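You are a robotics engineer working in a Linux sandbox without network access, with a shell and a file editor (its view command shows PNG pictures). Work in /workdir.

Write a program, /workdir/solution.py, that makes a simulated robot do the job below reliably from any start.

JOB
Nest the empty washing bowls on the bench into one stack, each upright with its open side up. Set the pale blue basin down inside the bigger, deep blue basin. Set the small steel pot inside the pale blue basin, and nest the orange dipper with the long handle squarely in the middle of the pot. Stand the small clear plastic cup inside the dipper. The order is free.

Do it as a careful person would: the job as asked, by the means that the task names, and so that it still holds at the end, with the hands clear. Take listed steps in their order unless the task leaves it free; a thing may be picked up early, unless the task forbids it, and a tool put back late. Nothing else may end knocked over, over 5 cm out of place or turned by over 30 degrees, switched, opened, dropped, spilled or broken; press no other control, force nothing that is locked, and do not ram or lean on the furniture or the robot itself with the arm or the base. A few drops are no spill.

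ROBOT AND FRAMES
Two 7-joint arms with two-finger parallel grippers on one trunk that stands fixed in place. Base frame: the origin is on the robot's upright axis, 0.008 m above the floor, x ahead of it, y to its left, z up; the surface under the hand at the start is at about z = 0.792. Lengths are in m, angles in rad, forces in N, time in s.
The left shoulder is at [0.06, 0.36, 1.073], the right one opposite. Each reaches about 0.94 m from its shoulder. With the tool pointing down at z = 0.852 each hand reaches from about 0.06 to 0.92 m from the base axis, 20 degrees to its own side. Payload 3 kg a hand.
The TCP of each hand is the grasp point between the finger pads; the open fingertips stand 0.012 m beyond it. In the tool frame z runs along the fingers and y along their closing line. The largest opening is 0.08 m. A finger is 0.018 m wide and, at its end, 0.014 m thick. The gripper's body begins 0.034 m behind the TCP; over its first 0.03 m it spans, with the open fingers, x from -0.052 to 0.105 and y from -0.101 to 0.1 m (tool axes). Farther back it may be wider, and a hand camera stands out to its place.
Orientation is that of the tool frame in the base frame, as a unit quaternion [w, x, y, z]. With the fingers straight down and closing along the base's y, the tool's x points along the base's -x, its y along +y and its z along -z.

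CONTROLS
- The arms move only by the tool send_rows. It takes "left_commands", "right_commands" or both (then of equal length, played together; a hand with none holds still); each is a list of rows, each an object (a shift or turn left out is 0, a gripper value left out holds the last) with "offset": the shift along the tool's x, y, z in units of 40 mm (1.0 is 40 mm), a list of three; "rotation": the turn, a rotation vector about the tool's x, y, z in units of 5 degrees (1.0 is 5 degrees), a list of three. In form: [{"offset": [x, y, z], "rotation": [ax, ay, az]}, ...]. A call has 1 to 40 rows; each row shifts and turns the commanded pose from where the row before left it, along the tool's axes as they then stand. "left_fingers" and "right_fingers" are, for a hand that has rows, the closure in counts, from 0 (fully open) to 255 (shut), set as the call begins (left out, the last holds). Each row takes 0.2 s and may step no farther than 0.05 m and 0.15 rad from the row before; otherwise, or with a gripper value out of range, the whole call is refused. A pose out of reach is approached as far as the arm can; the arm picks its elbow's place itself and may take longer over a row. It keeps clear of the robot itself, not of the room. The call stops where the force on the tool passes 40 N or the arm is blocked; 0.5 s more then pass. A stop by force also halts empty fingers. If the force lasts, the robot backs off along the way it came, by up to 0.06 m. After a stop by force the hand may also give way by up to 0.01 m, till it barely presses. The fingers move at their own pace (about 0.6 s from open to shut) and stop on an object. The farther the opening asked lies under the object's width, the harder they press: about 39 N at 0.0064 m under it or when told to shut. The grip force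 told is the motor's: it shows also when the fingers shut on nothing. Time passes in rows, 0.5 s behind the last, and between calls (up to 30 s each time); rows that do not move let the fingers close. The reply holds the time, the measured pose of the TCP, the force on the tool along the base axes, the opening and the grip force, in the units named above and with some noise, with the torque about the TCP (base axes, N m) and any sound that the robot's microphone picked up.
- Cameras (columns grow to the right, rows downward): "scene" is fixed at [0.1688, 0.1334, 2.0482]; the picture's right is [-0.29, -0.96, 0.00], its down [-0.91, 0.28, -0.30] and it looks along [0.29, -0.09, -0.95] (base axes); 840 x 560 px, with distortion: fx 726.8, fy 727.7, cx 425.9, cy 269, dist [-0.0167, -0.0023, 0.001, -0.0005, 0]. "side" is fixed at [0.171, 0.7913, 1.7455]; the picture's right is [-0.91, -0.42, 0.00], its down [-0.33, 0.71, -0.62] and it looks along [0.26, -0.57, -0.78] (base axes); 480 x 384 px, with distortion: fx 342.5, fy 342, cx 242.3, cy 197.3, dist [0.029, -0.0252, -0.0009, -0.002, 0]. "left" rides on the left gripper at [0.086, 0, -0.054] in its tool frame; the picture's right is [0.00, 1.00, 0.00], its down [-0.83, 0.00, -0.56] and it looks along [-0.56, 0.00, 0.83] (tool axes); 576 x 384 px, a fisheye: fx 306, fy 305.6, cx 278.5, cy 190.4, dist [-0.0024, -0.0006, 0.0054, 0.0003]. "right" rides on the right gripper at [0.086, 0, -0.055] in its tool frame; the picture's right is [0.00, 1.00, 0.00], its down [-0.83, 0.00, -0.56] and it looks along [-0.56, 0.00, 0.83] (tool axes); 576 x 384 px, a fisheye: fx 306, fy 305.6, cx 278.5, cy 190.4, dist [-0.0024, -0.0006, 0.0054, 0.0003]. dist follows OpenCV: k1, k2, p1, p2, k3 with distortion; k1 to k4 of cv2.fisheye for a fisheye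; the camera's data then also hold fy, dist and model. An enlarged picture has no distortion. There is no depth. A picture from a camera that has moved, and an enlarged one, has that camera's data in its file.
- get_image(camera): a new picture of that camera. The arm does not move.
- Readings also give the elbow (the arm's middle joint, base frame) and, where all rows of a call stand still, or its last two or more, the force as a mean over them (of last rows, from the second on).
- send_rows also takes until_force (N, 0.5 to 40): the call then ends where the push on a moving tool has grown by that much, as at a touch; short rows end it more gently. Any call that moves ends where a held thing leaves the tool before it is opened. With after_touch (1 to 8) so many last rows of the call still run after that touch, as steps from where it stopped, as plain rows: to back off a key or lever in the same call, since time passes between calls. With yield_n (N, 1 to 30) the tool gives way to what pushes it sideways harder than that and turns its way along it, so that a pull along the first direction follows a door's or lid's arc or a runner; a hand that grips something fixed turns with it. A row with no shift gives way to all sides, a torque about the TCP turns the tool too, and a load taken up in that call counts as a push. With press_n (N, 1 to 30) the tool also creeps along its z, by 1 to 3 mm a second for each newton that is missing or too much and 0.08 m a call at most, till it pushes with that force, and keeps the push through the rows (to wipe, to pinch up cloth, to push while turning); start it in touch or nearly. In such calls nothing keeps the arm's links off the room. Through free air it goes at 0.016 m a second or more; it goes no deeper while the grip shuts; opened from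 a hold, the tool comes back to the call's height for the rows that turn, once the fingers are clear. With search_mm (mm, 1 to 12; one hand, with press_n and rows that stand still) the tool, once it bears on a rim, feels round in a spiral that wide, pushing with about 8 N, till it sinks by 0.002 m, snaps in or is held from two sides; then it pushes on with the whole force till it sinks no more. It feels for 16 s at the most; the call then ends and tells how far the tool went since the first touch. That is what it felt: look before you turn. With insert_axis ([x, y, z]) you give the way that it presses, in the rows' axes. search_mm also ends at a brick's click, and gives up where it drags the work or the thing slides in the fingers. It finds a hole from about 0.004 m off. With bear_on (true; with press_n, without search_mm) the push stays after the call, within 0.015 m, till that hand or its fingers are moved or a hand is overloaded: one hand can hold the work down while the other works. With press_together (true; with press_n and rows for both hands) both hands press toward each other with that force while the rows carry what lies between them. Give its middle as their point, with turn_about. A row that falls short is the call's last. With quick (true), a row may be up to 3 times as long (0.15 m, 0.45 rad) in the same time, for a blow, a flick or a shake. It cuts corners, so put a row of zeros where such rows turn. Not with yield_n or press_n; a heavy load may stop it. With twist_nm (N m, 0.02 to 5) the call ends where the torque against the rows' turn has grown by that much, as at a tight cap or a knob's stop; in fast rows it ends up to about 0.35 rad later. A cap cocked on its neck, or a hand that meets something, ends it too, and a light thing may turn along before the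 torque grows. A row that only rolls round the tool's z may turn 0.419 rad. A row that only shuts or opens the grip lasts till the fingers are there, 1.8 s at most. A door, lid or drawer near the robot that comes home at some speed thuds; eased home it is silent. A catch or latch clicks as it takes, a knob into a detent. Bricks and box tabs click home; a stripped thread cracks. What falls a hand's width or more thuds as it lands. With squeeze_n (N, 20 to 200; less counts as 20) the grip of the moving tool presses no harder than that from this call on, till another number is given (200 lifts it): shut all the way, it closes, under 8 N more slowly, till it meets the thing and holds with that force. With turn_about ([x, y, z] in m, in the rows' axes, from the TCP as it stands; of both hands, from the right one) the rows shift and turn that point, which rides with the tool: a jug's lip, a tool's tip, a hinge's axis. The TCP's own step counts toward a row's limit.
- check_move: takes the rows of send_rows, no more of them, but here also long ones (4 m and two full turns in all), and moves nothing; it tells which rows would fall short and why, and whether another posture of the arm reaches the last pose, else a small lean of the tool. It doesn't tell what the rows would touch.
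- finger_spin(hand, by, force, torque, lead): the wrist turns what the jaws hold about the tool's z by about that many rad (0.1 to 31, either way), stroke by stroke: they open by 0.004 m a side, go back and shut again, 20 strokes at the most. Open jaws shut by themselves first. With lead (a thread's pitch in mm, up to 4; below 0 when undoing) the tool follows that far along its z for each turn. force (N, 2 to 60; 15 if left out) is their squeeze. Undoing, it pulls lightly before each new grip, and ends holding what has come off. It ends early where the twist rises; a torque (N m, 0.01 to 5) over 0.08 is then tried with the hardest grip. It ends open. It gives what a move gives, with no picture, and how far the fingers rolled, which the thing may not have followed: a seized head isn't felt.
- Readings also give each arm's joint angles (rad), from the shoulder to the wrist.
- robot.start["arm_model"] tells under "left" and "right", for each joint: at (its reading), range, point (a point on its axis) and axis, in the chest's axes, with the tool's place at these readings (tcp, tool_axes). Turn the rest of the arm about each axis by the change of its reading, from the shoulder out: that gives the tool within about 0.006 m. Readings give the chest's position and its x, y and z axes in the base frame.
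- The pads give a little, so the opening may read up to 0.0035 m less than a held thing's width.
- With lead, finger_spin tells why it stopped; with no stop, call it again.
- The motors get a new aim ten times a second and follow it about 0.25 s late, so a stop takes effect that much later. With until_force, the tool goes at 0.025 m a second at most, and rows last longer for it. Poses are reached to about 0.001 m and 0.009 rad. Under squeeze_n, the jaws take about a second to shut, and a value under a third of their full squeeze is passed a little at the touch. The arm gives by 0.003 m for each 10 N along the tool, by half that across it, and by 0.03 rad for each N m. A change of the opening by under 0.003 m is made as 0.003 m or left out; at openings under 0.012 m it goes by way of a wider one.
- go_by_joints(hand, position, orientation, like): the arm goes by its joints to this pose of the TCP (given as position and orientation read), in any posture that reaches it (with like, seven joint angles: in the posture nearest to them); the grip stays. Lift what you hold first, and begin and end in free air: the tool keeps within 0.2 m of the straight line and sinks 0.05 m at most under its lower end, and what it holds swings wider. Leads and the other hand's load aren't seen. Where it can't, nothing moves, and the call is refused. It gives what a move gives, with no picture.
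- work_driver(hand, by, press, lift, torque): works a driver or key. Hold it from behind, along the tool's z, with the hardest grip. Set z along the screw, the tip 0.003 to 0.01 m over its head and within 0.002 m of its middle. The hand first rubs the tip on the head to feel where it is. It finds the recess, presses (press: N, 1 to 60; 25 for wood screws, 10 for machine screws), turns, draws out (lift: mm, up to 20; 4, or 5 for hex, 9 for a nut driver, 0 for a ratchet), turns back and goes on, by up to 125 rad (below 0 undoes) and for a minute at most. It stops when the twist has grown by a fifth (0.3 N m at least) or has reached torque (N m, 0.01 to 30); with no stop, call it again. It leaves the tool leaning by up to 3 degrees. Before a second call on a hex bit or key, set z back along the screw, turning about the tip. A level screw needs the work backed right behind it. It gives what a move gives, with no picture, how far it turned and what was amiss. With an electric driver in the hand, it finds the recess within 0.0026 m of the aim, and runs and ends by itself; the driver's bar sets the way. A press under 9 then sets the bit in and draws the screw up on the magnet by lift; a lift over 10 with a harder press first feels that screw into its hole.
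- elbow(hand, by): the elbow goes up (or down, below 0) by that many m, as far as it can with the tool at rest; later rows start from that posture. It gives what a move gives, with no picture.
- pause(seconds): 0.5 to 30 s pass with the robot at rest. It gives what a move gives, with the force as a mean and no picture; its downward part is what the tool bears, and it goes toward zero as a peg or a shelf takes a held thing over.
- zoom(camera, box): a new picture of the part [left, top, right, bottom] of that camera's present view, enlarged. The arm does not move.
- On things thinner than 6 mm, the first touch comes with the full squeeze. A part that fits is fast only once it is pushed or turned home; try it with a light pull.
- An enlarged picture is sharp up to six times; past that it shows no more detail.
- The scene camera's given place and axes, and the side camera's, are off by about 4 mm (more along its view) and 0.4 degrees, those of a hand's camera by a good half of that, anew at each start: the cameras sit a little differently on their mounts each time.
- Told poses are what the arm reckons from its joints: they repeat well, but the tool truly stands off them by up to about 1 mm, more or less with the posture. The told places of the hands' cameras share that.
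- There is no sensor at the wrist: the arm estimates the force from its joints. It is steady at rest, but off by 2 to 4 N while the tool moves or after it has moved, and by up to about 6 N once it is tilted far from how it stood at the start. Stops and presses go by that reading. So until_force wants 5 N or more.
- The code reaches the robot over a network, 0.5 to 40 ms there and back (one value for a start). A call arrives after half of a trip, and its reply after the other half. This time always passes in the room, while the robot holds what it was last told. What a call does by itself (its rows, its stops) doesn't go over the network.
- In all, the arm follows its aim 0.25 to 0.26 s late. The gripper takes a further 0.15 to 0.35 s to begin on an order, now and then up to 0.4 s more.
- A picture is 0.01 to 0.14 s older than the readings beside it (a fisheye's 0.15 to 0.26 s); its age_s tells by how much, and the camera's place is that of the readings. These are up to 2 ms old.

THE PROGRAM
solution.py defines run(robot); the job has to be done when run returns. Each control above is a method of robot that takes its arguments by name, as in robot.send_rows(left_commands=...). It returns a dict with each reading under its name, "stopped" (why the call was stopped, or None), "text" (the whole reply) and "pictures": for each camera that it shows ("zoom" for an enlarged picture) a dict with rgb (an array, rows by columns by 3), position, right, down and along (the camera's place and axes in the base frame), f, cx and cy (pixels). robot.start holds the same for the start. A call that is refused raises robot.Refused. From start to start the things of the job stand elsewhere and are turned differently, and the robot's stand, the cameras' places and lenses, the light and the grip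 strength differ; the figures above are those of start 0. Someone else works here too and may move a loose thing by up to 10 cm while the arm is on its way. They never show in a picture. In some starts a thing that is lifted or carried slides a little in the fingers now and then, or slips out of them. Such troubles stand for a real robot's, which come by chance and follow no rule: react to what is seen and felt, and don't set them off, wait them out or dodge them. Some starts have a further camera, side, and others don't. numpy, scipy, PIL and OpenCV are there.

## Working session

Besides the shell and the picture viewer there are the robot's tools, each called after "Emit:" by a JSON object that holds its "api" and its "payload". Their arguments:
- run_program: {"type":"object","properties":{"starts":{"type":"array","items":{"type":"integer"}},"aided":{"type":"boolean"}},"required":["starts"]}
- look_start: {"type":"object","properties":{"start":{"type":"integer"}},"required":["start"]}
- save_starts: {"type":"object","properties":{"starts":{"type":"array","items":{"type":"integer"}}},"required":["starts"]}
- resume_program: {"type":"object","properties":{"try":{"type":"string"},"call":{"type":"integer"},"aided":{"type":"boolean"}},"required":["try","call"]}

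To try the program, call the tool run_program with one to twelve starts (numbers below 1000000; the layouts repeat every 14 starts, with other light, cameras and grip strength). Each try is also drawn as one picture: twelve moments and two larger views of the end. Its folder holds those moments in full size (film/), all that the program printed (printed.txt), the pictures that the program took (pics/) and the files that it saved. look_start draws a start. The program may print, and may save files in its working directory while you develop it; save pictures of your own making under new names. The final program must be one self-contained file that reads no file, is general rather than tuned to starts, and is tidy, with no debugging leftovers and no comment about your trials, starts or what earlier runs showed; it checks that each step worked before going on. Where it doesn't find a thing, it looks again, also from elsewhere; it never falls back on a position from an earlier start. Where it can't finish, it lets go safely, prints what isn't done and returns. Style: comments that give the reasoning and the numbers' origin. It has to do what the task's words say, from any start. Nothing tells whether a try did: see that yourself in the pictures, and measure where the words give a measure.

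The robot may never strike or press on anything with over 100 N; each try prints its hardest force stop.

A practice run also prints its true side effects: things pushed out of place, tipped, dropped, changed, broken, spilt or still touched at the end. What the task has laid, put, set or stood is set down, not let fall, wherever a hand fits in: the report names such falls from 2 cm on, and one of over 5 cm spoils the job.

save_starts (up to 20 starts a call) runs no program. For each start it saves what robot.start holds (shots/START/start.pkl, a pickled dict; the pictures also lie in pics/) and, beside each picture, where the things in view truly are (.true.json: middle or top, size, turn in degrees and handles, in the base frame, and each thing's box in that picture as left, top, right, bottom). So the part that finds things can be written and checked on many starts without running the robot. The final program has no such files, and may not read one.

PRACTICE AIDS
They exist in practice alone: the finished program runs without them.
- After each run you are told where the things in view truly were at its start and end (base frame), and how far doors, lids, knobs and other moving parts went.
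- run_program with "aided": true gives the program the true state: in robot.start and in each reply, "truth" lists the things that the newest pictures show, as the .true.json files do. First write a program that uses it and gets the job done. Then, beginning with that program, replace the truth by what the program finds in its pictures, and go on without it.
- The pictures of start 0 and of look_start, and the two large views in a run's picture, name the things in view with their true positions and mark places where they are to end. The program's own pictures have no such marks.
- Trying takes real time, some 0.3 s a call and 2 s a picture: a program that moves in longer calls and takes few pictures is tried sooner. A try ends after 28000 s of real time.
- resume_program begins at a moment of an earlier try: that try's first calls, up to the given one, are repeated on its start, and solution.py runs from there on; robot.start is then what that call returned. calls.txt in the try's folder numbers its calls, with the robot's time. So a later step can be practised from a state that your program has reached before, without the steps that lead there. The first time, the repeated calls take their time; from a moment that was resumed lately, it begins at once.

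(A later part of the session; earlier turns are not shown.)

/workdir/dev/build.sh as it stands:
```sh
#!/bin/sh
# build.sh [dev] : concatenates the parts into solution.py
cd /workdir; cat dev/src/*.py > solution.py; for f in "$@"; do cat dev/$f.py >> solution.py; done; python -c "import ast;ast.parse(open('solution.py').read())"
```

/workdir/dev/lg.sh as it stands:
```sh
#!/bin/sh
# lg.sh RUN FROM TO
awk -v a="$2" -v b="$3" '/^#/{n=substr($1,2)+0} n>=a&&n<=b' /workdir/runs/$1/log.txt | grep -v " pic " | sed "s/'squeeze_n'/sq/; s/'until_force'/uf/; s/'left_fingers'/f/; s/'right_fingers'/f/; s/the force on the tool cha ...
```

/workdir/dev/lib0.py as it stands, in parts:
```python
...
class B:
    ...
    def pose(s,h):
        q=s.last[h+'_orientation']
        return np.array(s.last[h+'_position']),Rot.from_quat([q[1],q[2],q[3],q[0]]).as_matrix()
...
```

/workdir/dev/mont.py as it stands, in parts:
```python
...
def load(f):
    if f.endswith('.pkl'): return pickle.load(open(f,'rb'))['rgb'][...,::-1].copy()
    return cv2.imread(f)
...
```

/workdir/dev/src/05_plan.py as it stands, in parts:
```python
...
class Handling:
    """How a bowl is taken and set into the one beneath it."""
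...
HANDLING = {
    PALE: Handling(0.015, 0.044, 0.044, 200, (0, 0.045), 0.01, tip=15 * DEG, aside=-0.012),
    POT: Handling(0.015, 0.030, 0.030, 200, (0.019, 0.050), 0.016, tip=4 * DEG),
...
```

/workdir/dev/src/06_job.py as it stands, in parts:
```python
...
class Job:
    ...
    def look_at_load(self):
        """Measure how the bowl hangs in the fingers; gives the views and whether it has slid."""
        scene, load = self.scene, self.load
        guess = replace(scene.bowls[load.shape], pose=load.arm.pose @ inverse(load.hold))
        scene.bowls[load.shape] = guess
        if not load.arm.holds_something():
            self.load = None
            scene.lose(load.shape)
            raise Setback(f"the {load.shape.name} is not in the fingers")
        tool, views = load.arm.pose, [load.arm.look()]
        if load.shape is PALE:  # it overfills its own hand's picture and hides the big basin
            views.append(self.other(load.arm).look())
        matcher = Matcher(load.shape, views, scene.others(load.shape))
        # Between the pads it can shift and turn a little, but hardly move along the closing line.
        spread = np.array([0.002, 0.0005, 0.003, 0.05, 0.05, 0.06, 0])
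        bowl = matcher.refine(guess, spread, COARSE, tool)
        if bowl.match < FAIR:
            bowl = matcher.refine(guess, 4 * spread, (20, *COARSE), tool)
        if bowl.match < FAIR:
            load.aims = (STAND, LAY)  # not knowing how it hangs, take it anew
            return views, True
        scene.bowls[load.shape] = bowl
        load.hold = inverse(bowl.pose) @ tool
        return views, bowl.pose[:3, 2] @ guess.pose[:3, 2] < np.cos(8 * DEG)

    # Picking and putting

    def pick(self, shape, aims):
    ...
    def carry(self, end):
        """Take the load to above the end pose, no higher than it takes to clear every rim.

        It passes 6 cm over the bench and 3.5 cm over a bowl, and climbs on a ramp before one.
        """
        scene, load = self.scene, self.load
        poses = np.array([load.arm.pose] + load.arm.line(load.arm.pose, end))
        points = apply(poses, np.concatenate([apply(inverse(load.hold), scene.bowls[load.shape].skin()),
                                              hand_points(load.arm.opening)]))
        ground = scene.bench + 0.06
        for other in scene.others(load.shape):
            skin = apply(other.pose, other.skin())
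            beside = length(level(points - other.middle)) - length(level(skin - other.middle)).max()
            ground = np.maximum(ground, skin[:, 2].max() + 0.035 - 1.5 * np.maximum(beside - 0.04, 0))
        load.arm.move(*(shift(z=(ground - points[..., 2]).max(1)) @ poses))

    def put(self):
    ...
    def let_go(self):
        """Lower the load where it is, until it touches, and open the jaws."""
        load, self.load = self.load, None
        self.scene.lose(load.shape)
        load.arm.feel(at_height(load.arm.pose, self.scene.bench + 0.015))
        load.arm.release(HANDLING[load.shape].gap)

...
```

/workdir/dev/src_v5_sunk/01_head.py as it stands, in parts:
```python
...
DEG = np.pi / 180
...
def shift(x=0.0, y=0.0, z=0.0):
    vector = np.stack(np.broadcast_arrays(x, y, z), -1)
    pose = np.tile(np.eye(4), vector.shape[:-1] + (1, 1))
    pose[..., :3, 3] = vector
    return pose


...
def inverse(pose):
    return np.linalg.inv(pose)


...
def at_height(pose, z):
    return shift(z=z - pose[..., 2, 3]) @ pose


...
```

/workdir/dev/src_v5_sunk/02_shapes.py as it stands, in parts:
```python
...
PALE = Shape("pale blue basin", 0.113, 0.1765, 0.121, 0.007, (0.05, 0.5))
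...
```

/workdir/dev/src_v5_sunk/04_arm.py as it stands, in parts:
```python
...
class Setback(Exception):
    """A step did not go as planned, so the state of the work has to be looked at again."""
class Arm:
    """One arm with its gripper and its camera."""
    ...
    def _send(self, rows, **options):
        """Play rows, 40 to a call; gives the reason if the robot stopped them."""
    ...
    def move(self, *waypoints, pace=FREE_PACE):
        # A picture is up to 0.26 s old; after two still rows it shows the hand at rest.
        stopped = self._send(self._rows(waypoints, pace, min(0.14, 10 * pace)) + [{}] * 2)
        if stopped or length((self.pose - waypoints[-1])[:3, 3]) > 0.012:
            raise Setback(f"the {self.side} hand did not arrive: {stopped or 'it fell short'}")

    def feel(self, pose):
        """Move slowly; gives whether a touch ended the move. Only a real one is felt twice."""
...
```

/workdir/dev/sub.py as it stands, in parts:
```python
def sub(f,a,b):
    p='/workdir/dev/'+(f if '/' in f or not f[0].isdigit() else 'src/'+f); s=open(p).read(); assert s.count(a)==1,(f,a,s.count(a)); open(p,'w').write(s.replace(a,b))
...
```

Emit:
{"api": "run_program", "payload": {"starts": [33,63,68,69,70,71,72,73], "aided": true}}

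```text
start 33: the program ran to its end; ended at 242 s after 127 calls; force stops 0; side effects: none; picture: runs/041_start33/film.png
truly, at the start (base frame, m): pale blue basin middle [0.593, -0.322, 0.874], turned -96.0 degrees; big blue basin middle [0.615, 0.148, 0.897], turned -96.0 degrees; steel pot middle [0.391, -0.149, 0.834], turned -96.0 degrees; orange water dipper middle [0.359, -0.43, 0.854], turned -96.0 degrees; clear dosing cup middle [0.558, 0.479, 0.843], turned -52.0 degrees; green spout cap middle [0.799, -0.476, 1.039], turned -106.0 degrees
truly, at the end (base frame, m): pale blue basin middle [0.617, 0.15, 0.878], turned -65.0 degrees; big blue basin middle [0.615, 0.148, 0.897], turned -96.0 degrees; steel pot middle [0.636, 0.167, 0.842], turned -83.0 degrees; orange water dipper middle [0.592, 0.139, 0.866], turned -147.0 degrees; clear dosing cup middle [0.637, 0.169, 0.859], turned -52.0 degrees; sponge middle [0.513, -0.766, 0.824]

start 63: the program ran to its end; ended at 238 s after 128 calls; force stops 0; side effects: none; picture: runs/041_start63/film.png
truly, at the start (base frame, m): pale blue basin middle [0.64, -0.316, 0.868], turned -87.0 degrees; big blue basin middle [0.588, 0.152, 0.891], turned -87.0 degrees; steel pot middle [0.413, -0.177, 0.828], turned -87.0 degrees; orange water dipper middle [0.426, -0.46, 0.848], turned -87.0 degrees; clear dosing cup middle [0.532, 0.498, 0.837], turned 132.0 degrees; green spout cap middle [0.868, -0.436, 1.033], turned -97.0 degrees
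truly, at the end (base frame, m): pale blue basin middle [0.584, 0.154, 0.871], turned -39.0 degrees; big blue basin middle [0.588, 0.152, 0.891], turned -87.0 degrees; steel pot middle [0.602, 0.172, 0.836], turned -74.0 degrees; orange water dipper middle [0.557, 0.142, 0.86], turned -146.0 degrees; clear dosing cup middle [0.598, 0.174, 0.853], turned 144.0 degrees; crumpled tissue middle [0.563, 0.73, 0.808], its own corners [[0.573, 0.677, 0.826], [0.557, 0.654, 0.802], [0.565, 0.803, 0.802], [0.572, 0.801, 0.828]], 29% lying open

start 68: the program ran to its end; ended at 233 s after 123 calls; force stops 0; side effects: none; picture: runs/041_start68/film.png
truly, at the start (base frame, m): pale blue basin middle [0.613, -0.168, 0.872], turned -89.0 degrees; big blue basin middle [0.578, 0.301, 0.895], turned -89.0 degrees; steel pot middle [0.391, -0.021, 0.832], turned -89.0 degrees; orange water dipper middle [0.394, -0.304, 0.852], turned -89.0 degrees; clear dosing cup middle [0.473, 0.616, 0.841], turned 61.0 degrees; green spout cap middle [0.836, -0.296, 1.037], turned -99.0 degrees; body wash bottle middle [0.888, -0.265, 1.555], turned -89.0 degrees; body wash bottle middle [0.886, -0.177, 1.555], turned -88.0 degrees; spray bottle trigger middle [0.942, -0.11, 1.031], turned to -0.0 degrees (shut 0.0, open 20.0); washing-up liquid middle [0.836, -0.296, 0.918], turned -99.0 degrees
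truly, at the end (base frame, m): pale blue basin middle [0.58, 0.309, 0.876], turned -27.0 degrees; big blue basin middle [0.578, 0.301, 0.895], turned -89.0 degrees; steel pot middle [0.596, 0.33, 0.84], turned -87.0 degrees; orange water dipper middle [0.571, 0.282, 0.864], turned -116.0 degrees; clear dosing cup middle [0.591, 0.334, 0.857], turned 61.0 degrees; sponge middle [0.588, -0.618, 0.822]; crumpled tissue middle [0.576, 0.718, 0.812], its own corners [[0.584, 0.665, 0.83], [0.567, 0.643, 0.806], [0.58, 0.791, 0.806], [0.587, 0.788, 0.832]], 29% lying open
truly, parts that move: spray bottle trigger turns from 0 (shut) to 20 (open) degrees: -0 at the start, -0 to -0 on the way, -0 at the end; green bench drawer slides from 0 (shut) to 330 (open) mm: 0 at the start, 0 to 0 on the way, 0 at the end; yellow bench drawer slides from 0 (shut) to 330 (open) mm: 0 at the start, 0 to 0 on the way, 0 at the end

start 69: the program ran to its end; ended at 378 s after 193 calls; force stops 0; side effects: none; picture: runs/041_start69/film.png
truly, at the start (base frame, m): pale blue basin middle [0.593, -0.216, 0.865], turned -94.0 degrees; big blue basin middle [0.598, 0.255, 0.888], turned -94.0 degrees; steel pot middle [0.385, -0.05, 0.825], turned -94.0 degrees; orange water dipper middle [0.472, -0.502, 0.845], turned -21.0 degrees; clear dosing cup middle [0.429, 0.694, 0.834], turned -141.0 degrees; green spout cap middle [0.805, -0.362, 1.03], turned -104.0 degrees; body wash bottle middle [0.86, -0.323, 1.549], turned -94.0 degrees; washing-up liquid middle [0.805, -0.362, 0.911], turned -104.0 degrees; body wash bottle middle [0.865, -0.235, 1.549], turned -93.0 degrees
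truly, at the end (base frame, m): pale blue basin middle [0.599, 0.257, 0.868], turned -62.0 degrees; big blue basin middle [0.598, 0.255, 0.888], turned -94.0 degrees; steel pot middle [0.615, 0.276, 0.833], turned 13.0 degrees; orange water dipper middle [0.577, 0.24, 0.857], turned -136.0 degrees; clear dosing cup middle [0.615, 0.277, 0.85], turned -142.0 degrees; sponge middle [0.529, -0.662, 0.815]
truly, parts that move: green bench drawer slides from 0 (shut) to 330 (open) mm: 0 at the start, 0 to 0 on the way, 0 at the end; blue bench drawer slides from 0 (shut) to 330 (open) mm: 0 at the start, 0 to 0 on the way, 0 at the end; yellow bench drawer slides from 0 (shut) to 330 (open) mm: 0 at the start, 0 to 0 on the way, 0 at the end; spray bottle trigger turns from 0 (shut) to 20 (open) degrees: -0 at the start, -0 to -0 on the way, -0 at the end
#75 FELL pot tilt 0 r 0.46 up 0.03 m 0.67  err [-0.8 -0.1  0.9] | #138 FELL dipper tilt 30 r 0.66 up 0.04 m 0.70  err [-0.3 -0.3 -0.1]

start 70: the program ran to its end; ended at 230 s after 123 calls; force stops 0; side effects: none; picture: runs/041_start70/film.png
truly, at the start (base frame, m): pale blue basin middle [0.619, -0.201, 0.857], turned -88.0 degrees; big blue basin middle [0.57, 0.268, 0.881], turned -88.0 degrees; steel pot middle [0.393, -0.059, 0.818], turned -88.0 degrees; orange water dipper middle [0.404, -0.343, 0.838], turned -88.0 degrees; clear dosing cup middle [0.375, 0.568, 0.827], turned 25.0 degrees; green spout cap middle [0.846, -0.322, 1.023], turned -98.0 degrees
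truly, at the end (base frame, m): pale blue basin middle [0.577, 0.272, 0.861], turned -28.0 degrees; big blue basin middle [0.57, 0.268, 0.881], turned -88.0 degrees; steel pot middle [0.594, 0.293, 0.826], turned -74.0 degrees; orange water dipper middle [0.572, 0.245, 0.85], turned -114.0 degrees; clear dosing cup middle [0.593, 0.295, 0.843], turned 26.0 degrees; sponge middle [0.607, -0.651, 0.808]; crumpled tissue middle [0.555, 0.723, 0.798], its own corners [[0.564, 0.67, 0.816], [0.548, 0.648, 0.792], [0.556, 0.797, 0.792], [0.563, 0.794, 0.818]], 29% lying open
truly, parts that move: green bench drawer slides from 0 (shut) to 330 (open) mm: 0 at the start, 0 to 0 on the way, 0 at the end; blue bench drawer slides from 0 (shut) to 330 (open) mm: 0 at the start, 0 to 0 on the way, 0 at the end; yellow bench drawer slides from 0 (shut) to 330 (open) mm: 0 at the start, 0 to 0 on the way, 0 at the end

start 71: the program ran to its end; ended at 329 s after 171 calls; force stops 0; side effects: none; picture: runs/041_start71/film.png
truly, at the start (base frame, m): pale blue basin middle [0.65, -0.328, 0.868], turned -95.0 degrees; big blue basin middle [0.737, 0.189, 0.891], turned -4.0 degrees; steel pot middle [0.445, -0.158, 0.828], turned -95.0 degrees; orange water dipper middle [0.419, -0.44, 0.848], turned -95.0 degrees; clear dosing cup middle [0.64, 0.562, 0.837], turned 118.0 degrees; green spout cap middle [0.859, -0.478, 1.033], turned -105.0 degrees; body wash bottle middle [0.928, -0.296, 1.544], turned -95.0 degrees; cream cleaner middle [0.917, -0.415, 1.569], turned -96.0 degrees; body wash bottle middle [0.935, -0.208, 1.544], turned -94.0 degrees
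truly, at the end (base frame, m): pale blue basin middle [0.743, 0.189, 0.872], turned -66.0 degrees; big blue basin middle [0.739, 0.19, 0.891], turned -4.0 degrees; steel pot middle [0.763, 0.206, 0.836], turned -98.0 degrees; orange water dipper middle [0.733, 0.163, 0.86], turned -123.0 degrees; clear dosing cup middle [0.762, 0.208, 0.853], turned 123.0 degrees; sponge middle [0.579, -0.773, 0.818]
truly, parts that move: spray bottle trigger turns from 0 (shut) to 20 (open) degrees: -0 at the start, -0 to -0 on the way, -0 at the end
steel pot has been moved | PUT orange dipper stand

start 72: the program ran to its end; ended at 239 s after 127 calls; force stops 0; side effects: none; picture: runs/041_start72/film.png
truly, at the start (base frame, m): pale blue basin middle [0.646, -0.244, 0.862], turned -85.0 degrees; big blue basin middle [0.573, 0.222, 0.885], turned -85.0 degrees; steel pot middle [0.413, -0.115, 0.822], turned -85.0 degrees; orange water dipper middle [0.44, -0.397, 0.842], turned -85.0 degrees; clear dosing cup middle [0.471, 0.654, 0.831], turned 90.0 degrees
truly, at the end (base frame, m): pale blue basin middle [0.576, 0.212, 0.866], turned -42.0 degrees; big blue basin middle [0.573, 0.222, 0.885], turned -85.0 degrees; steel pot middle [0.595, 0.234, 0.83], turned -67.0 degrees; orange water dipper middle [0.557, 0.201, 0.854], turned -135.0 degrees; clear dosing cup middle [0.593, 0.239, 0.847], turned 91.0 degrees; crumpled tissue middle [0.522, 0.797, 0.803], its own corners [[0.534, 0.744, 0.82], [0.52, 0.721, 0.796], [0.52, 0.871, 0.796], [0.527, 0.868, 0.822]], 29% lying open
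truly, parts that move: yellow bench drawer slides from 0 (shut) to 330 (open) mm: 0 at the start, 0 to 0 on the way, 0 at the end; green bench drawer slides from 0 (shut) to 330 (open) mm: 0 at the start, 0 to 0 on the way, 0 at the end

start 73: the program ran to its end; ended at 766 s after 265 calls; force stops 0; side effects: tissue on the floor; big basin was pushed out of place; tissue was pushed out of place; picture: runs/041_start73/film.png
truly, at the start (base frame, m): pale blue basin middle [0.65, -0.141, 0.856], turned -86.0 degrees; big blue basin middle [0.526, 0.369, 0.879], turned -1.0 degrees; steel pot middle [0.419, -0.008, 0.817], turned -86.0 degrees; orange water dipper middle [0.441, -0.291, 0.837], turned -86.0 degrees; clear dosing cup middle [0.304, 0.786, 0.826], turned 54.0 degrees; green spout cap middle [0.881, -0.254, 1.022], turned -96.0 degrees
truly, at the end (base frame, m): pale blue basin middle [0.416, 0.763, 0.86], turned -37.0 degrees; big blue basin middle [0.41, 0.766, 0.879], turned 12.0 degrees; steel pot middle [0.424, 0.787, 0.825], turned -52.0 degrees; orange water dipper middle [0.422, 0.735, 0.849], turned -92.0 degrees; clear dosing cup middle [-0.509, 0.86, 0.026], turned 77.0 degrees; sponge middle [0.654, -0.592, 0.807]
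truly, parts that move: spray bottle trigger turns from 0 (shut) to 20 (open) degrees: -0 at the start, -0 to -0 on the way, -0 at the end; green bench drawer slides from 0 (shut) to 330 (open) mm: 0 at the start, 0 to 0 on the way, 0 at the end; blue bench drawer slides from 0 (shut) to 330 (open) mm: 0 at the start, 0 to 0 on the way, 0 at the end; yellow bench drawer slides from 0 (shut) to 330 (open) mm: 0 at the start, 0 to 0 on the way, 0 at the end
pale blue basin has slid in the fingers | PUT pale blue basin lay | orange dipper has slid in the fingers | Not done: the clear cup is not nested in the orange dipper.
```

```bash
cd /workdir && dev/lg.sh 041_start73 12 62
```

```text
 search big bl at [0.527 0.367 0.793] tilt 0.0 s 1.000 m 0.81 | err [ 0.7 -2.2 2.8] truetilt 0 (0.8s)
 find big bl at [0.527 0.367 0.793] tilt 0.0 s 1.000 m 0.81 | err [ 0.7 -2.2 2.8] truetilt 0 bench 0.7928 (0.8s)
 search pale b at [ 0.649 -0.143 0.794] tilt 0.0 s 0.992 m 0.76 | err [-1. -2.2 3.8] truetilt 0 (0.7s)
 find pale b at [ 0.649 -0.143 0.794] tilt 0.0 s 0.992 m 0.76 | err [-1. -2.2 3.8] truetilt 0 bench 0.7936 (0.7s)
 search steel at [ 0.419 -0.01 0.79 ] tilt 0.0 s 0.987 m 0.75 | err [ 0. -2. -0.6] truetilt 0 (1.2s)
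 find steel at [ 0.419 -0.01 0.79 ] tilt 0.0 s 0.987 m 0.75 | err [ 0. -2. -0.6] truetilt 0 bench 0.7928 (1.3s)
 search orange at [ 0.437 -0.24 0.793] tilt 0.0 s 0.991 m 0.71 | err [ 0.3 -1.8 2.1] truetilt 0 (1.3s)
 find orange at [ 0.437 -0.24 0.793] tilt 0.0 s 0.991 m 0.71 | err [ 0.3 -1.8 2.1] truetilt 0 bench 0.7929 (1.4s)
 search clear at [0.303 0.787 0.786] tilt 0.0 s 0.985 m 0.69 | err [-0.9 1.4 -5.2] truetilt 0 (1.3s)
 find clear at [0.303 0.787 0.786] tilt 0.0 s 0.985 m 0.69 | err [-0.9 1.4 -5.2] truetilt 0 bench 0.7928 (1.4s)
#13 t33.7 r n16 [ 0.36 -0.58 1.142] F [0.7, -0.3, -1.0] op 0.0799 0.0 J [ 0.2 -0.8 -0.8]
#14 go_by_joints [0.059, -0.681, -0.728, 2.384, -0.003, 1.381, -1.745]
#15 check every row is in reach
 PICK pale blue basin left az 75 z [-0.11 -0.42 -0.9 ] x [-0.97 0.26 -0. ] rel [-0.11 -0.42 -0.9 ]
#16 t36.5 l n4 {sq: 200, f: 115} [0.36 0.58 1.148] F [-2.3, -1.2, 0.1] op 0.044 0.1 J [ 0. -0.7 -0.7]
#17 t41.2 l n21 [0.696 0.034 1.073] F [-2.3, -1.9, -1.5] op 0.044 0.0 J [ 0.4 0.5 -0. ]
 track pale b at [ 0.648 -0.141 0.796] tilt 0.0 s 0.992 m 0.72 | err [-2. 0.4 5.1] truetilt 0 (0.2s)
#19 t44.4 l n12 [0.696 0.037 0.946] F [-1.9, -1.8, -0.6] op 0.044 0.1 J [0.4 0.6 0. ]
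 track pale b at [ 0.649 -0.141 0.795] tilt 0.0 s 0.992 m 0.75 | err [-1.1 0.2 4.5] truetilt 0 (0.4s)
#21 t46.0 l n3 [0.697 0.037 0.945] F [-0.6, -2.5, -0.8] op 0.044 0.1 J [0.4 0.6 0. ]
 shows pale blue basin 0.77 (0.0s)
#22 t49.1 l n13 {uf: 6} [0.691 0.017 0.901] F [-1.5, -2.0, 0.5] op 0.044 0.1 J [ 0.4 0.7 -0. ]
#23 t51.0 l n4 {sq: 200, f: 255} [0.691 0.017 0.901] F [-1.1, -1.8, 3.1] op 0.0034 33.1 J [ 0.4 0.7 -0. ]
#24 t52.7 l n4 {sq: 200, f: 115} [0.691 0.017 0.9 ] F [-1.4, -1.3, 0.0] op 0.0433 0.1 J [ 0.4 0.7 -0. ]
#25 t54.2 l n5 {uf: 6} [0.671 0.02 0.9 ] F [-1.2, -1.2, -1.0] op 0.0433 0.1 J [ 0.5 0.6 -0. ]
#26 t55.9 l n4 {sq: 200, f: 255} [0.672 0.021 0.901] F [-1.8, -1.6, -1.2] op 0.0029 32.8 J [ 0.5 0.6 -0. ]
#27 t57.4 l n5 [0.672 0.02 0.93 ] F [-2.1, -2.2, -3.6] op 0.0029 32.2 J [ 0.5 0.6 -0. ]
 look_at_load pale b at [ 0.644 -0.14 0.825] tilt 1.6 s 0.992 m 0.68 | err [ 0.9 -2.7 4.5] truetilt 2 tcp r,z 0.1621 0.1056 (0.4s)
#30 check every row is in reach
#31 t62.8 l n22 [0.569 0.524 1.097] F [-1.5, -2.4, -2.8] op 0.0132 33.0 J [-0.1 0.1 -0.4]
 look_at_load pale b at [0.574 0.461 0.886] tilt 40.0 s 0.992 m 0.71 | err [ 1.3 -2.2 2.2] truetilt 40 tcp r,z 0.1826 0.1236 (0.6s)
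Looking again: the pale blue basin has slid in the fingers
 look_at_load pale b at [0.574 0.461 0.886] tilt 40.0 s 0.992 m 0.72 | err [ 1.8 -2.2 2.1] truetilt 40 tcp r,z 0.1826 0.1236 (0.4s)
#36 check every row is in reach
#37 t71.1 l n33 [ 0.569 -0.134 1.278] F [-0.7, 0.6, -1.2] op 0.0133 33.2 J [0.7 0.4 0.2]
 look_at_load pale b at [ 0.699 -0.089 1.104] tilt 93.1 s 0.992 m 0.69 | err [ 2. -2.8 2.8] truetilt 92 tcp r,z 0.1829 0.1237 (0.4s)
#40 t74.2 l n11 [ 0.571 -0.132 1.161] F [-0.6, 0.9, -1.1] op 0.0132 32.6 J [0.6 0.3 0.2]
 look_at_load pale b at [ 0.687 -0.107 0.975] tilt 86.6 s 0.992 m 0.65 | err [-0.7 -1.6 1.5] truetilt 86 tcp r,z 0.1830 0.1235 (0.4s)
#43 t75.7 l n3 [ 0.57 -0.133 1.161] F [-1.5, -0.2, -1.4] op 0.0133 32.9 J [0.6 0.2 0.2]
#44 t77.1 l n5 {uf: 6} [ 0.57 -0.132 1.154] F [-1.9, 0.2, -1.9] op 0.0132 33.4 STOP stopped in row 4 (left hand): TOUCH
#45 t78.2 l n3 {uf: 6} [ 0.571 -0.133 1.154] F [-2.1, 0.3, -1.3] op 0.0132 32.9 STOP stopped in row 3 (left hand): TOUCH
#46 t79.9 l n4 {sq: 200, f: 115} [ 0.571 -0.133 1.154] F [-2.4, 0.1, 1.3] op 0.0442 0.1 J [0.6 0.2 0.2]
#47 t81.6 l n6 [ 0.544 -0.128 1.196] F [-0.7, 0.1, 0.4] op 0.0442 0.0 J [0.6 0.2 0.2]
Looking PUT pale blue basin lay
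#48 t84.1 l n10 [ 0.486 -0.11 1.073] F [0.7, 0.8, 0.8] op 0.0442 0.1 J [0.6 0.5 0.3]
#49 t85.8 l n4 {sq: 200, f: 0} [ 0.487 -0.11 1.073] F [0.6, 0.9, 0.3] op 0.0799 0.0 J [0.6 0.5 0.3]
#51 t87.8 l n7 [0.591 0.012 1.073] F [0.0, -0.5, -1.1] op 0.0799 0.0 J [0.4 0.5 0.2]
 search pale b at [ 0.734 -0.029 0.793] tilt 0.0 s 0.992 m 0.72 | err [-2.2 -1.1 2.6] truetilt 0 (0.3s)
 track pale b at [ 0.734 -0.029 0.793] tilt 0.0 s 0.992 m 0.72 | err [-2.2 -1.1 2.6] truetilt 0 (0.8s)
#53 t92.9 l n19 [0.451 0.55 1.178] F [-0.8, -1.0, 0.0] op 0.0799 0.0 J [-0.1 -0.3 -0.3]
#55 t96.3 l n14 [0.452 0.15 1.176] F [-1.1, 0.2, -1.1] op 0.0799 0.0 J [ 0.2 -0.2 0.2]
#57 t100.0 l n16 [0.361 0.58 1.142] F [-2.9, -2.6, -0.3] op 0.0799 0.0 J [ 0.3 -0.9 -0.9]
#58 go_by_joints [0.052, -0.663, -0.723, 2.379, 0.012, 1.384, -1.765]
#59 t104.9 r n16 [ 0.45 -0.55 1.178] F [0.6, -0.5, 0.8] op 0.0799 0.1 J [-0.2 -0.2 -0.2]
#61 t108.2 r n14 [ 0.448 -0.15 1.18 ] F [2.2, -0.9, 0.6] op 0.0799 0.0 J [ 0.1 -0.2 0.3]
 search big bl at [0. 0. 0.] tilt 0.0 s 1.000 m 0.00 | err [-410. -766. -790.] truetilt 0 (0.0s)
 track big bl at [0.527 0.367 0.793] tilt 0.0 s 1.000 m 0.81 | err [ 116.7 -399.2 2.8] truetilt 0 UNSEEN (0.8s)
 track pale b at [ 0.735 -0.029 0.798] tilt 0.0 s 0.992 m 0.69 | err [-1.5 -0.5 7.5] truetilt 0 (0.8s)
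 track steel at [ 0.419 -0.01 0.791] tilt 0.0 s 0.987 m 0.75 | err [-0. -1.9 0. ] truetilt 0 (0.8s)
 track orange at [ 0.438 -0.239 0.793] tilt 0.0 s 0.991 m 0.71 | err [ 0.4 -1.3 2.3] truetilt 0 (0.9s)
 search clear at [0.239 0.66 0.781] tilt 0.0 s 0.985 m 0.19 | err [ 748.2 -199.9 789.6] truetilt 0 (0.7s)
 track clear at [0.303 0.787 0.786] tilt 0.0 s 0.985 m 0.69 | err [812.1 -72.6 794.8] truetilt 0 UNSEEN (1.4s)
```

View /workdir/runs/041_start73/film.png

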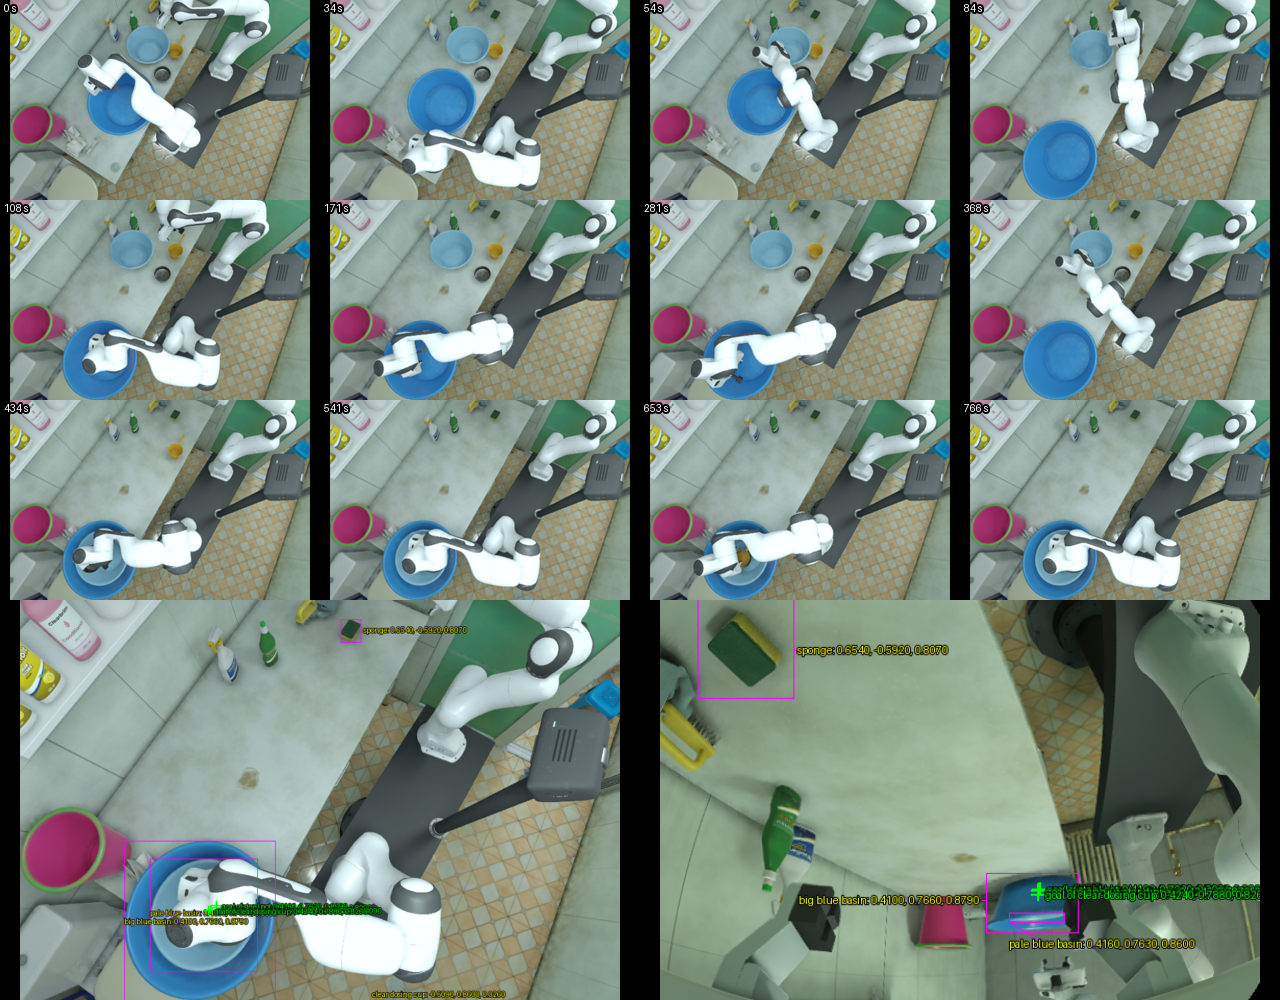

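```bash
cd /workdir && for d in runs/0[0-4]*; do [ -f $d/log.txt ] || continue; grep -q "imitates slips" $d/solution.py && continue; grep -q "PICK pale" $d/log.txt || continue; echo -n "${d#runs/}:"; grep "look_at_load pale" $d/log.txt | awk '{if ($(NF-1)>0.116) f=1} END{printf f?"RIM ":" "}'; grep -q "pale blue basin is not in the f" $d/log.txt && echo -n "LOST "; done | sed 's/_start/_/g'; echo; tail -8 runs/041_start73/log.txt | cut -c1-150
```

```text
013_4: 013_6: 014_20: 014_21: 014_22: 014_6: 015_23: 015_24: 015_25: 015_26: 015_27: 015_28: 021_32: 021_33: 021_34: 021_35: 021_36: 021_37: 021_38: 021_39: 021_40: 021_41: 021_42: 021_43: 022_33: LOST 022_43: 022_44: 022_45: 022_46: 022_47: 022_48: 022_49: 022_50: 022_51: 033_33: 033_46: 033_52: 034_33: LOST 034_53: 034_54: 034_55: 034_56: 034_57: 034_58: 034_59: 037_33: LOST 037_5: 037_60: 037_61: 037_62: 037_63: 037_64: 037_65: 037_66: 037_67: 037_68: 037_75: 041_33: 041_63: 041_68: 041_69: 041_70: 041_71: 041_72: 041_73:RIM 
    search    clear  at [0.426 0.623 0.798] tilt 84.7 s 0.985 m 0.48 | err [ 900.  -236.6  775. ] truetilt 0 (17.7s)
    search    clear  at [0.48  0.944 1.02 ] tilt 115.6 s 0.985 m 0.40 | err [996.8 114.6 978.4] truetilt 0 (14.8s)
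    search_fallen clear  at [0.426 0.623 0.797] tilt 85.1 s 0.985 m 0.48 | err [ 900.6 -236.5  774.4] truetilt 0 (115.5s)
    search    clear  at [ 0.197 -0.776  0.792] tilt 0.0 s 0.985 m 0.45 | err [  705.7 -1635.8   801.2] truetilt 0 (2.9s)
    find none bench 0.7928 (3.2s)
#264 t764.8 l n21  [0.36  0.579 1.142] F [-0.8, -0.3, 0.3] op 0.0799 0.0  J [ 0.1 -0.7 -0.7]
#265 go_by_joints [0.058, -0.675, -0.724, 2.382, 0.0, 1.384, -1.752]
Not done: the clear cup is not nested in the orange dipper.
```

```bash
cd /workdir && grep -h -m1 "PICK pale" runs/03[1-7]*/log.txt runs/041*/log.txt | awk '{print $5,$7}' | sort | uniq -c; cat dev/tcarry_pale.py
```

```text
      5 left 150
     20 left 165
      9 left 180
      2 left 75

VARIANTS=[(.024,6,.035),(.024,0,.035),(.019,6,.035),(.014,0,.035),(.014,6,.02),(.014,6,.035)]
def run(robot):
    np.set_printoptions(suppress=True,precision=0)
    job=Job(robot); job.survey(); a=job.arms[0]; job.make_way_for(a); home=job.scene.bowls[PALE].place
    def truth(): return [t for t in robot.get_image(camera='right')['truth'] if t['name'].startswith('pale')][0]
    for depth,phase,pace in VARIANTS:
        t=truth(); c=np.array(t['centre']); b=Bowl(PALE,shift(c[0],c[1],t['foot_top_z'][0]+.002),.994)
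        az=t['yaw']+phase+15*round((165-t['yaw']-phase)/15)
        G=b.pose@on_wall(b,az*DEG,PALE.height-depth)@turn(z=90*DEG)@DOWN
        a.set_jaws(.044); job.travel(a,job.planner.high(G@HOVER)); a.move(G@HOVER,pace=NEAR_PACE); hit=a.feel(G); a.set_jaws(0)
        G=shift(*level(home-c))@G; P=shift(z=.2)@G; Q=shift(.02,.38)@P; Q[:3,:3]=(turn(z=.55)@P)[:3,:3]
        out=f'{depth} {phase} {pace} hit {hit} op {a.opening}:'; last=None
        try:
            a.move(shift(z=.03)@a.pose,pace=NEAR_PACE); a.move(P)
            for i in range(20):
                a.move(P if i%2 else Q,pace=pace)
                if i%2==0: continue
                t=truth(); rel=1000*apply(inverse(a.pose),np.array([t['centre']]))[0]
                if last is None or np.abs(rel-last).max()>3: out+=f" [{i} {rel} t{t['tilt']} {a.opening}]"; last=rel
        except Setback as e:
            print(out,'LOST',i,str(e)[30:120]); return
        print(out,'kept'); a.move(shift(z=.04)@G,pace=NEAR_PACE); a.feel(shift(z=-.005)@G); a.release(.044); a.move(a.pose@HOVER,pace=NEAR_PACE)
```

```bash
cd /workdir/dev && python - <<'E'
from sub import *
sub('05_plan.py','PALE: Handling(0.015, 0.044, 0.044, 200, (0, 0.045), 0.01, tip=15 * DEG, aside=-0.012)','PALE: Handling(0.016, 0.044, 0.044, 200, (0, 0.045), 0.01, tip=15.5 * DEG, aside=-0.013)')
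sub('06_job.py','''        load.arm.move(*(shift(z=(ground - points[..., 2]).max(1)) @ poses))
''','''        poses = shift(z=(ground - points[..., 2]).max(1)) @ poses
        # The robot stops by itself when a load is lost. But a sliding basin catches by its thick
        # rim and would trail over the bench, so the jaws are read after every 7 cm of its way.
        for leg in np.array_split(poses, (len(poses) + 1) // 2 if load.shape is PALE else 1):
            opening = load.arm.opening
            load.arm.move(*leg)
            if load.arm.opening > opening + 0.004:
                raise Setback(f"the {load.shape.name} has slid in the fingers")
''')
sub('06_job.py','''        load.hold = inverse(bowl.pose) @ tool
''','''        load.hold = inverse(bowl.pose) @ tool
        if load.shape is PALE and load.hold[2, 3] > bowl.scale * PALE.height - 0.005:
            self.let_go()  # held by its round rim alone, it swings as on a hinge
            raise Setback(f"the {PALE.name} has slid down to its rim")
''')
sub('06_job.py','''        load.arm.feel(at_height(load.arm.pose, self.scene.bench + 0.015))
''','''        # Pressed on its rim, the light basin would tip up before the touch is felt.
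        lowest = PALE.height if load.shape is PALE else 0.015
        load.arm.feel(at_height(load.arm.pose, self.scene.bench + lowest))
''')
open('rim.py','w').write('''

# ---- development only: lets the pale basin slide to its rim at a random point of the carry ----
import zlib
_RIM={}
_init1=Job.__init__
def _init(self,robot):
    _init1(self,robot); _RIM['k']=int(np.random.default_rng(zlib.crc32(robot.start['pictures']['left']['rgb'].tobytes())).integers(1,8))
Job.__init__=_init
_carry1=Job.carry; _move1=Arm.move
def _carry(self,end):
    _RIM['on']=self.load.shape is PALE
    try: _carry1(self,end)
    finally: _RIM['on']=False
Job.carry=_carry
def _move(self,*w,**k):
    if _RIM.get('on'):
        _RIM['k']-=1
        if _RIM['k']==-1:
            print('Looking forced', self.pose[:3,3])
            for op in (.0135,.0165,.0195):
                self._send([{'offset':[0,0,-.8]},{'offset':[0,0,.8]}]*2,**{self.side+'_fingers':round(255*(1-op/.08))},quick=True)
                self._send([{}]*2,**{self.side+'_fingers':255})
                if not .002<self.opening<.01: break
    _move1(self,*w,**k)
Arm.move=_move
ORDER_STOP=Job.pick
def _pick(self,shape,aims):
    return shape is PALE and ORDER_STOP(self,shape,aims)
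Job.pick=_pick
''')
E
cd ..; dev/build.sh wrap
```

```text
(no output)
```

Emit:
{"api": "run_program", "payload": {"starts": [73], "aided": true}}

```text
start 73: the program ran to its end; ended at 234 s after 130 calls; force stops 0; side effects: none; picture: runs/042_start73/film.png
truly, at the start (base frame, m): pale blue basin middle [0.65, -0.141, 0.856], turned -86.0 degrees; big blue basin middle [0.526, 0.369, 0.879], turned -1.0 degrees; steel pot middle [0.419, -0.008, 0.817], turned -86.0 degrees; orange water dipper middle [0.441, -0.291, 0.837], turned -86.0 degrees; clear dosing cup middle [0.304, 0.786, 0.826], turned 54.0 degrees; green spout cap middle [0.881, -0.254, 1.022], turned -96.0 degrees
truly, at the end (base frame, m): pale blue basin middle [0.532, 0.366, 0.86], turned -85.0 degrees; big blue basin middle [0.526, 0.369, 0.879], turned -1.0 degrees; steel pot middle [0.547, 0.386, 0.825], turned -66.0 degrees; orange water dipper middle [0.528, 0.336, 0.849], turned -110.0 degrees; clear dosing cup middle [0.545, 0.386, 0.842], turned 51.0 degrees; crumpled tissue middle [0.552, 0.774, 0.797], its own corners [[0.564, 0.721, 0.815], [0.549, 0.698, 0.791], [0.552, 0.847, 0.791], [0.558, 0.845, 0.817]], 29% lying open; sponge middle [0.654, -0.592, 0.807]
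truly, parts that move: spray bottle trigger turns from 0 (shut) to 20 (open) degrees: -0 at the start, -0 to -0 on the way, -0 at the end; green bench drawer slides from 0 (shut) to 330 (open) mm: 0 at the start, 0 to 0 on the way, 0 at the end; blue bench drawer slides from 0 (shut) to 330 (open) mm: 0 at the start, 0 to 0 on the way, 0 at the end; yellow bench drawer slides from 0 (shut) to 330 (open) mm: 0 at the start, 0 to 0 on the way, 0 at the end
```

```bash
cd /workdir; dev/lg.sh 042_start73 26 62 | cut -c1-130; dev/build.sh wrap rim
```

```text
 look_at_load pale b at [ 0.632 -0.138 0.826] tilt 1.4 s 0.991 m 0.72 | err [ 0.5 -2.9 3.3] truetilt 2 tcp r,z 0.1631 0.1051 (0.4s
#27 check every row is in reach
#28 t53.7 l n6 [0.683 0.049 1.024] F [-2.4, -0.7, -2.2] op 0.0029 33.4 J [ 0.4 0.5 -0. ]
#29 t55.4 l n6 [0.667 0.118 1.082] F [-0.9, -0.9, -3.1] op 0.0029 33.5 J [ 0.3 0.3 -0.1]
#30 t56.9 l n5 [0.651 0.185 1.098] F [-2.0, -2.5, -2.7] op 0.0029 32.8 J [ 0.2 0.2 -0.1]
#31 t58.4 l n5 [0.634 0.252 1.098] F [-1.8, -0.8, -2.6] op 0.0029 32.7 J [ 0.2 0.1 -0.1]
#32 t59.7 l n4 [0.619 0.321 1.097] F [-0.7, -2.5, -3.2] op 0.0029 33.4 J [ 0.1 0.1 -0.2]
#33 t61.0 l n4 [0.603 0.388 1.098] F [-1.8, -1.6, -2.9] op 0.0029 32.6 J [ 0. 0.1 -0.2]
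#34 t62.3 l n4 [0.586 0.456 1.099] F [-1.6, -2.4, -3.8] op 0.0029 33.1 J [-0. 0.1 -0.3]
#35 t63.8 l n5 [0.57 0.524 1.098] F [0.2, -1.5, -3.6] op 0.0029 32.5 J [-0.1 0.1 -0.4]
 look_at_load pale b at [0.525 0.366 0.992] tilt 0.8 s 0.991 m 0.70 | err [-1.1 -3.2 1.7] truetilt 0 tcp r,z 0.1636 0.1072 (0.4s)
 track big bl at [0.527 0.367 0.794] tilt 0.0 s 1.000 m 0.64 | err [ 1.2 -1.8 3.7] truetilt 0 (0.3s)
#38 t67.2 l n11 [0.564 0.5 0.984] F [-1.4, -0.1, -2.4] op 0.0029 33.2 J [-0. 0.1 -0.3]
 look_at_load pale b at [0.529 0.376 0.837] tilt 15.4 s 0.991 m 0.66 | err [-2. -2.9 0.9] truetilt 16 tcp r,z 0.1633 0.1075 (0.4s)
 track big bl at [0.528 0.368 0.792] tilt 0.0 s 1.000 m 0.65 | err [ 2.4 -1.2 2.3] truetilt 0 (0.3s)
#41 t69.1 l n3 [0.564 0.501 0.984] F [-1.8, -0.4, -2.8] op 0.0029 32.6 J [-0. 0.1 -0.3]
#42 t70.6 l n5 {uf: 6} [0.565 0.5 0.967] F [-1.3, -0.1, -0.8] op 0.0029 32.5 J [-0. 0.1 -0.3]
#43 t71.9 l n4 {sq: 20, f: 255} [0.565 0.5 0.967] F [-1.1, 0.3, -0.6] op 0.0029 20.0 J [-0. 0.1 -0.3]
#44 t75.6 l n16 [0.568 0.515 0.912] F [-0.7, 1.6, 9.6] op 0.0363 22.4 J [ 0.2 0.2 -0.5]
#45 t77.1 l n4 {sq: 200, f: 115} [0.568 0.516 0.908] F [-0.6, 3.1, 0.3] op 0.0442 0.0 J [ 0.3 0.2 -0.6]
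 PUT pale blue basin nest
#46 t80.4 l n14 [0.568 0.515 1.074] F [0.1, 1.0, 0.7] op 0.0442 0.0 J [ 0.3 -0.2 -0.5]
#47 t82.7 l n9 [0.531 0.287 1.072] F [-1.2, 0.4, -0.2] op 0.0442 0.2 J [ 0.5 -0.1 -0.3]
#48 t84.4 l n4 {sq: 200, f: 0} [0.53 0.288 1.072] F [-1.2, 0.4, 0.1] op 0.0799 0.2 J [ 0.5 -0.1 -0.3]
#50 t86.3 l n7 [0.528 0.448 1.073] F [-1.5, -0.1, -0.7] op 0.0799 0.0 J [ 0.3 -0.1 -0.5]
 search big bl at [0.526 0.368 0.792] tilt 0.0 s 1.000 m 0.61 | err [ 0.2 -1.3 1.6] truetilt 0 (0.3s)
 track big bl at [0.526 0.368 0.792] tilt 0.0 s 1.000 m 0.61 | err [ 0.3 -1.3 1.6] truetilt 0 (0.7s)
 track pale b at [0.532 0.364 0.798] tilt 0.0 s 0.991 m 0.82 | err [ 0.4 -1.8 3.1] truetilt 0 (0.6s)
#52 check every row is in reach
 PICK steel pot left az -135 z [ 0.03 0.03 -1. ] x [-0.71 0.71 -0. ] rel [ 0.03 0.03 -1. ]
#53 t91.5 l n4 {sq: 200, f: 159} [0.528 0.448 1.073] F [-1.5, -0.1, -0.6] op 0.0305 0.1 J [ 0.3 -0.1 -0.5]
#54 t95.5 l n18 [ 0.371 -0.058 1.073] F [-0.7, 1.2, -0.4] op 0.0305 0.1 J [ 0.8 -0.1 0.1]
 track steel at [ 0.417 -0.009 0.792] tilt 0.0 s 0.985 m 0.79 | err [-1.6 -1.3 0.9] truetilt 0 (0.2s)
#56 t99.7 l n17 [ 0.37 -0.056 0.876] F [-0.5, -1.4, 1.3] op 0.0305 0.0 J [0.9 0.2 0.1]
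 track steel at [ 0.417 -0.009 0.793] tilt 0.0 s 0.985 m 0.78 | err [-1.8 -0.7 1.7] truetilt 0 (0.4s)
#58 t101.2 l n3 [ 0.37 -0.057 0.877] F [-1.1, -0.7, 1.0] op 0.0305 0.0 J [0.9 0.2 0.1]
 shows steel pot 0.79 (0.0s)
#59 t104.4 l n13 {uf: 6} [ 0.372 -0.055 0.828] F [-0.5, -1.3, 0.1] op 0.0305 0.0 J [0.9 0.4 0. ]
#60 t106.1 l n4 {sq: 200, f: 255} [ 0.372 -0.055 0.828] F [0.1, -1.2, 0.0] op 0.0048 33.2 J [0.9 0.4 0.1]
#61 t107.6 l n5 [ 0.371 -0.054 0.858] F [0.0, 0.2, -3.4] op 0.0048 33.1 J [0.9 0.3 0.1]
 look_at_load steel at [ 0.419 -0.009 0.82 ] tilt 1.2 s 0.985 m 0.63 | err [ 1.2 1.4 -0.5] truetilt 0 tcp r,z 0.0647 0.0388 (0.2s)
```

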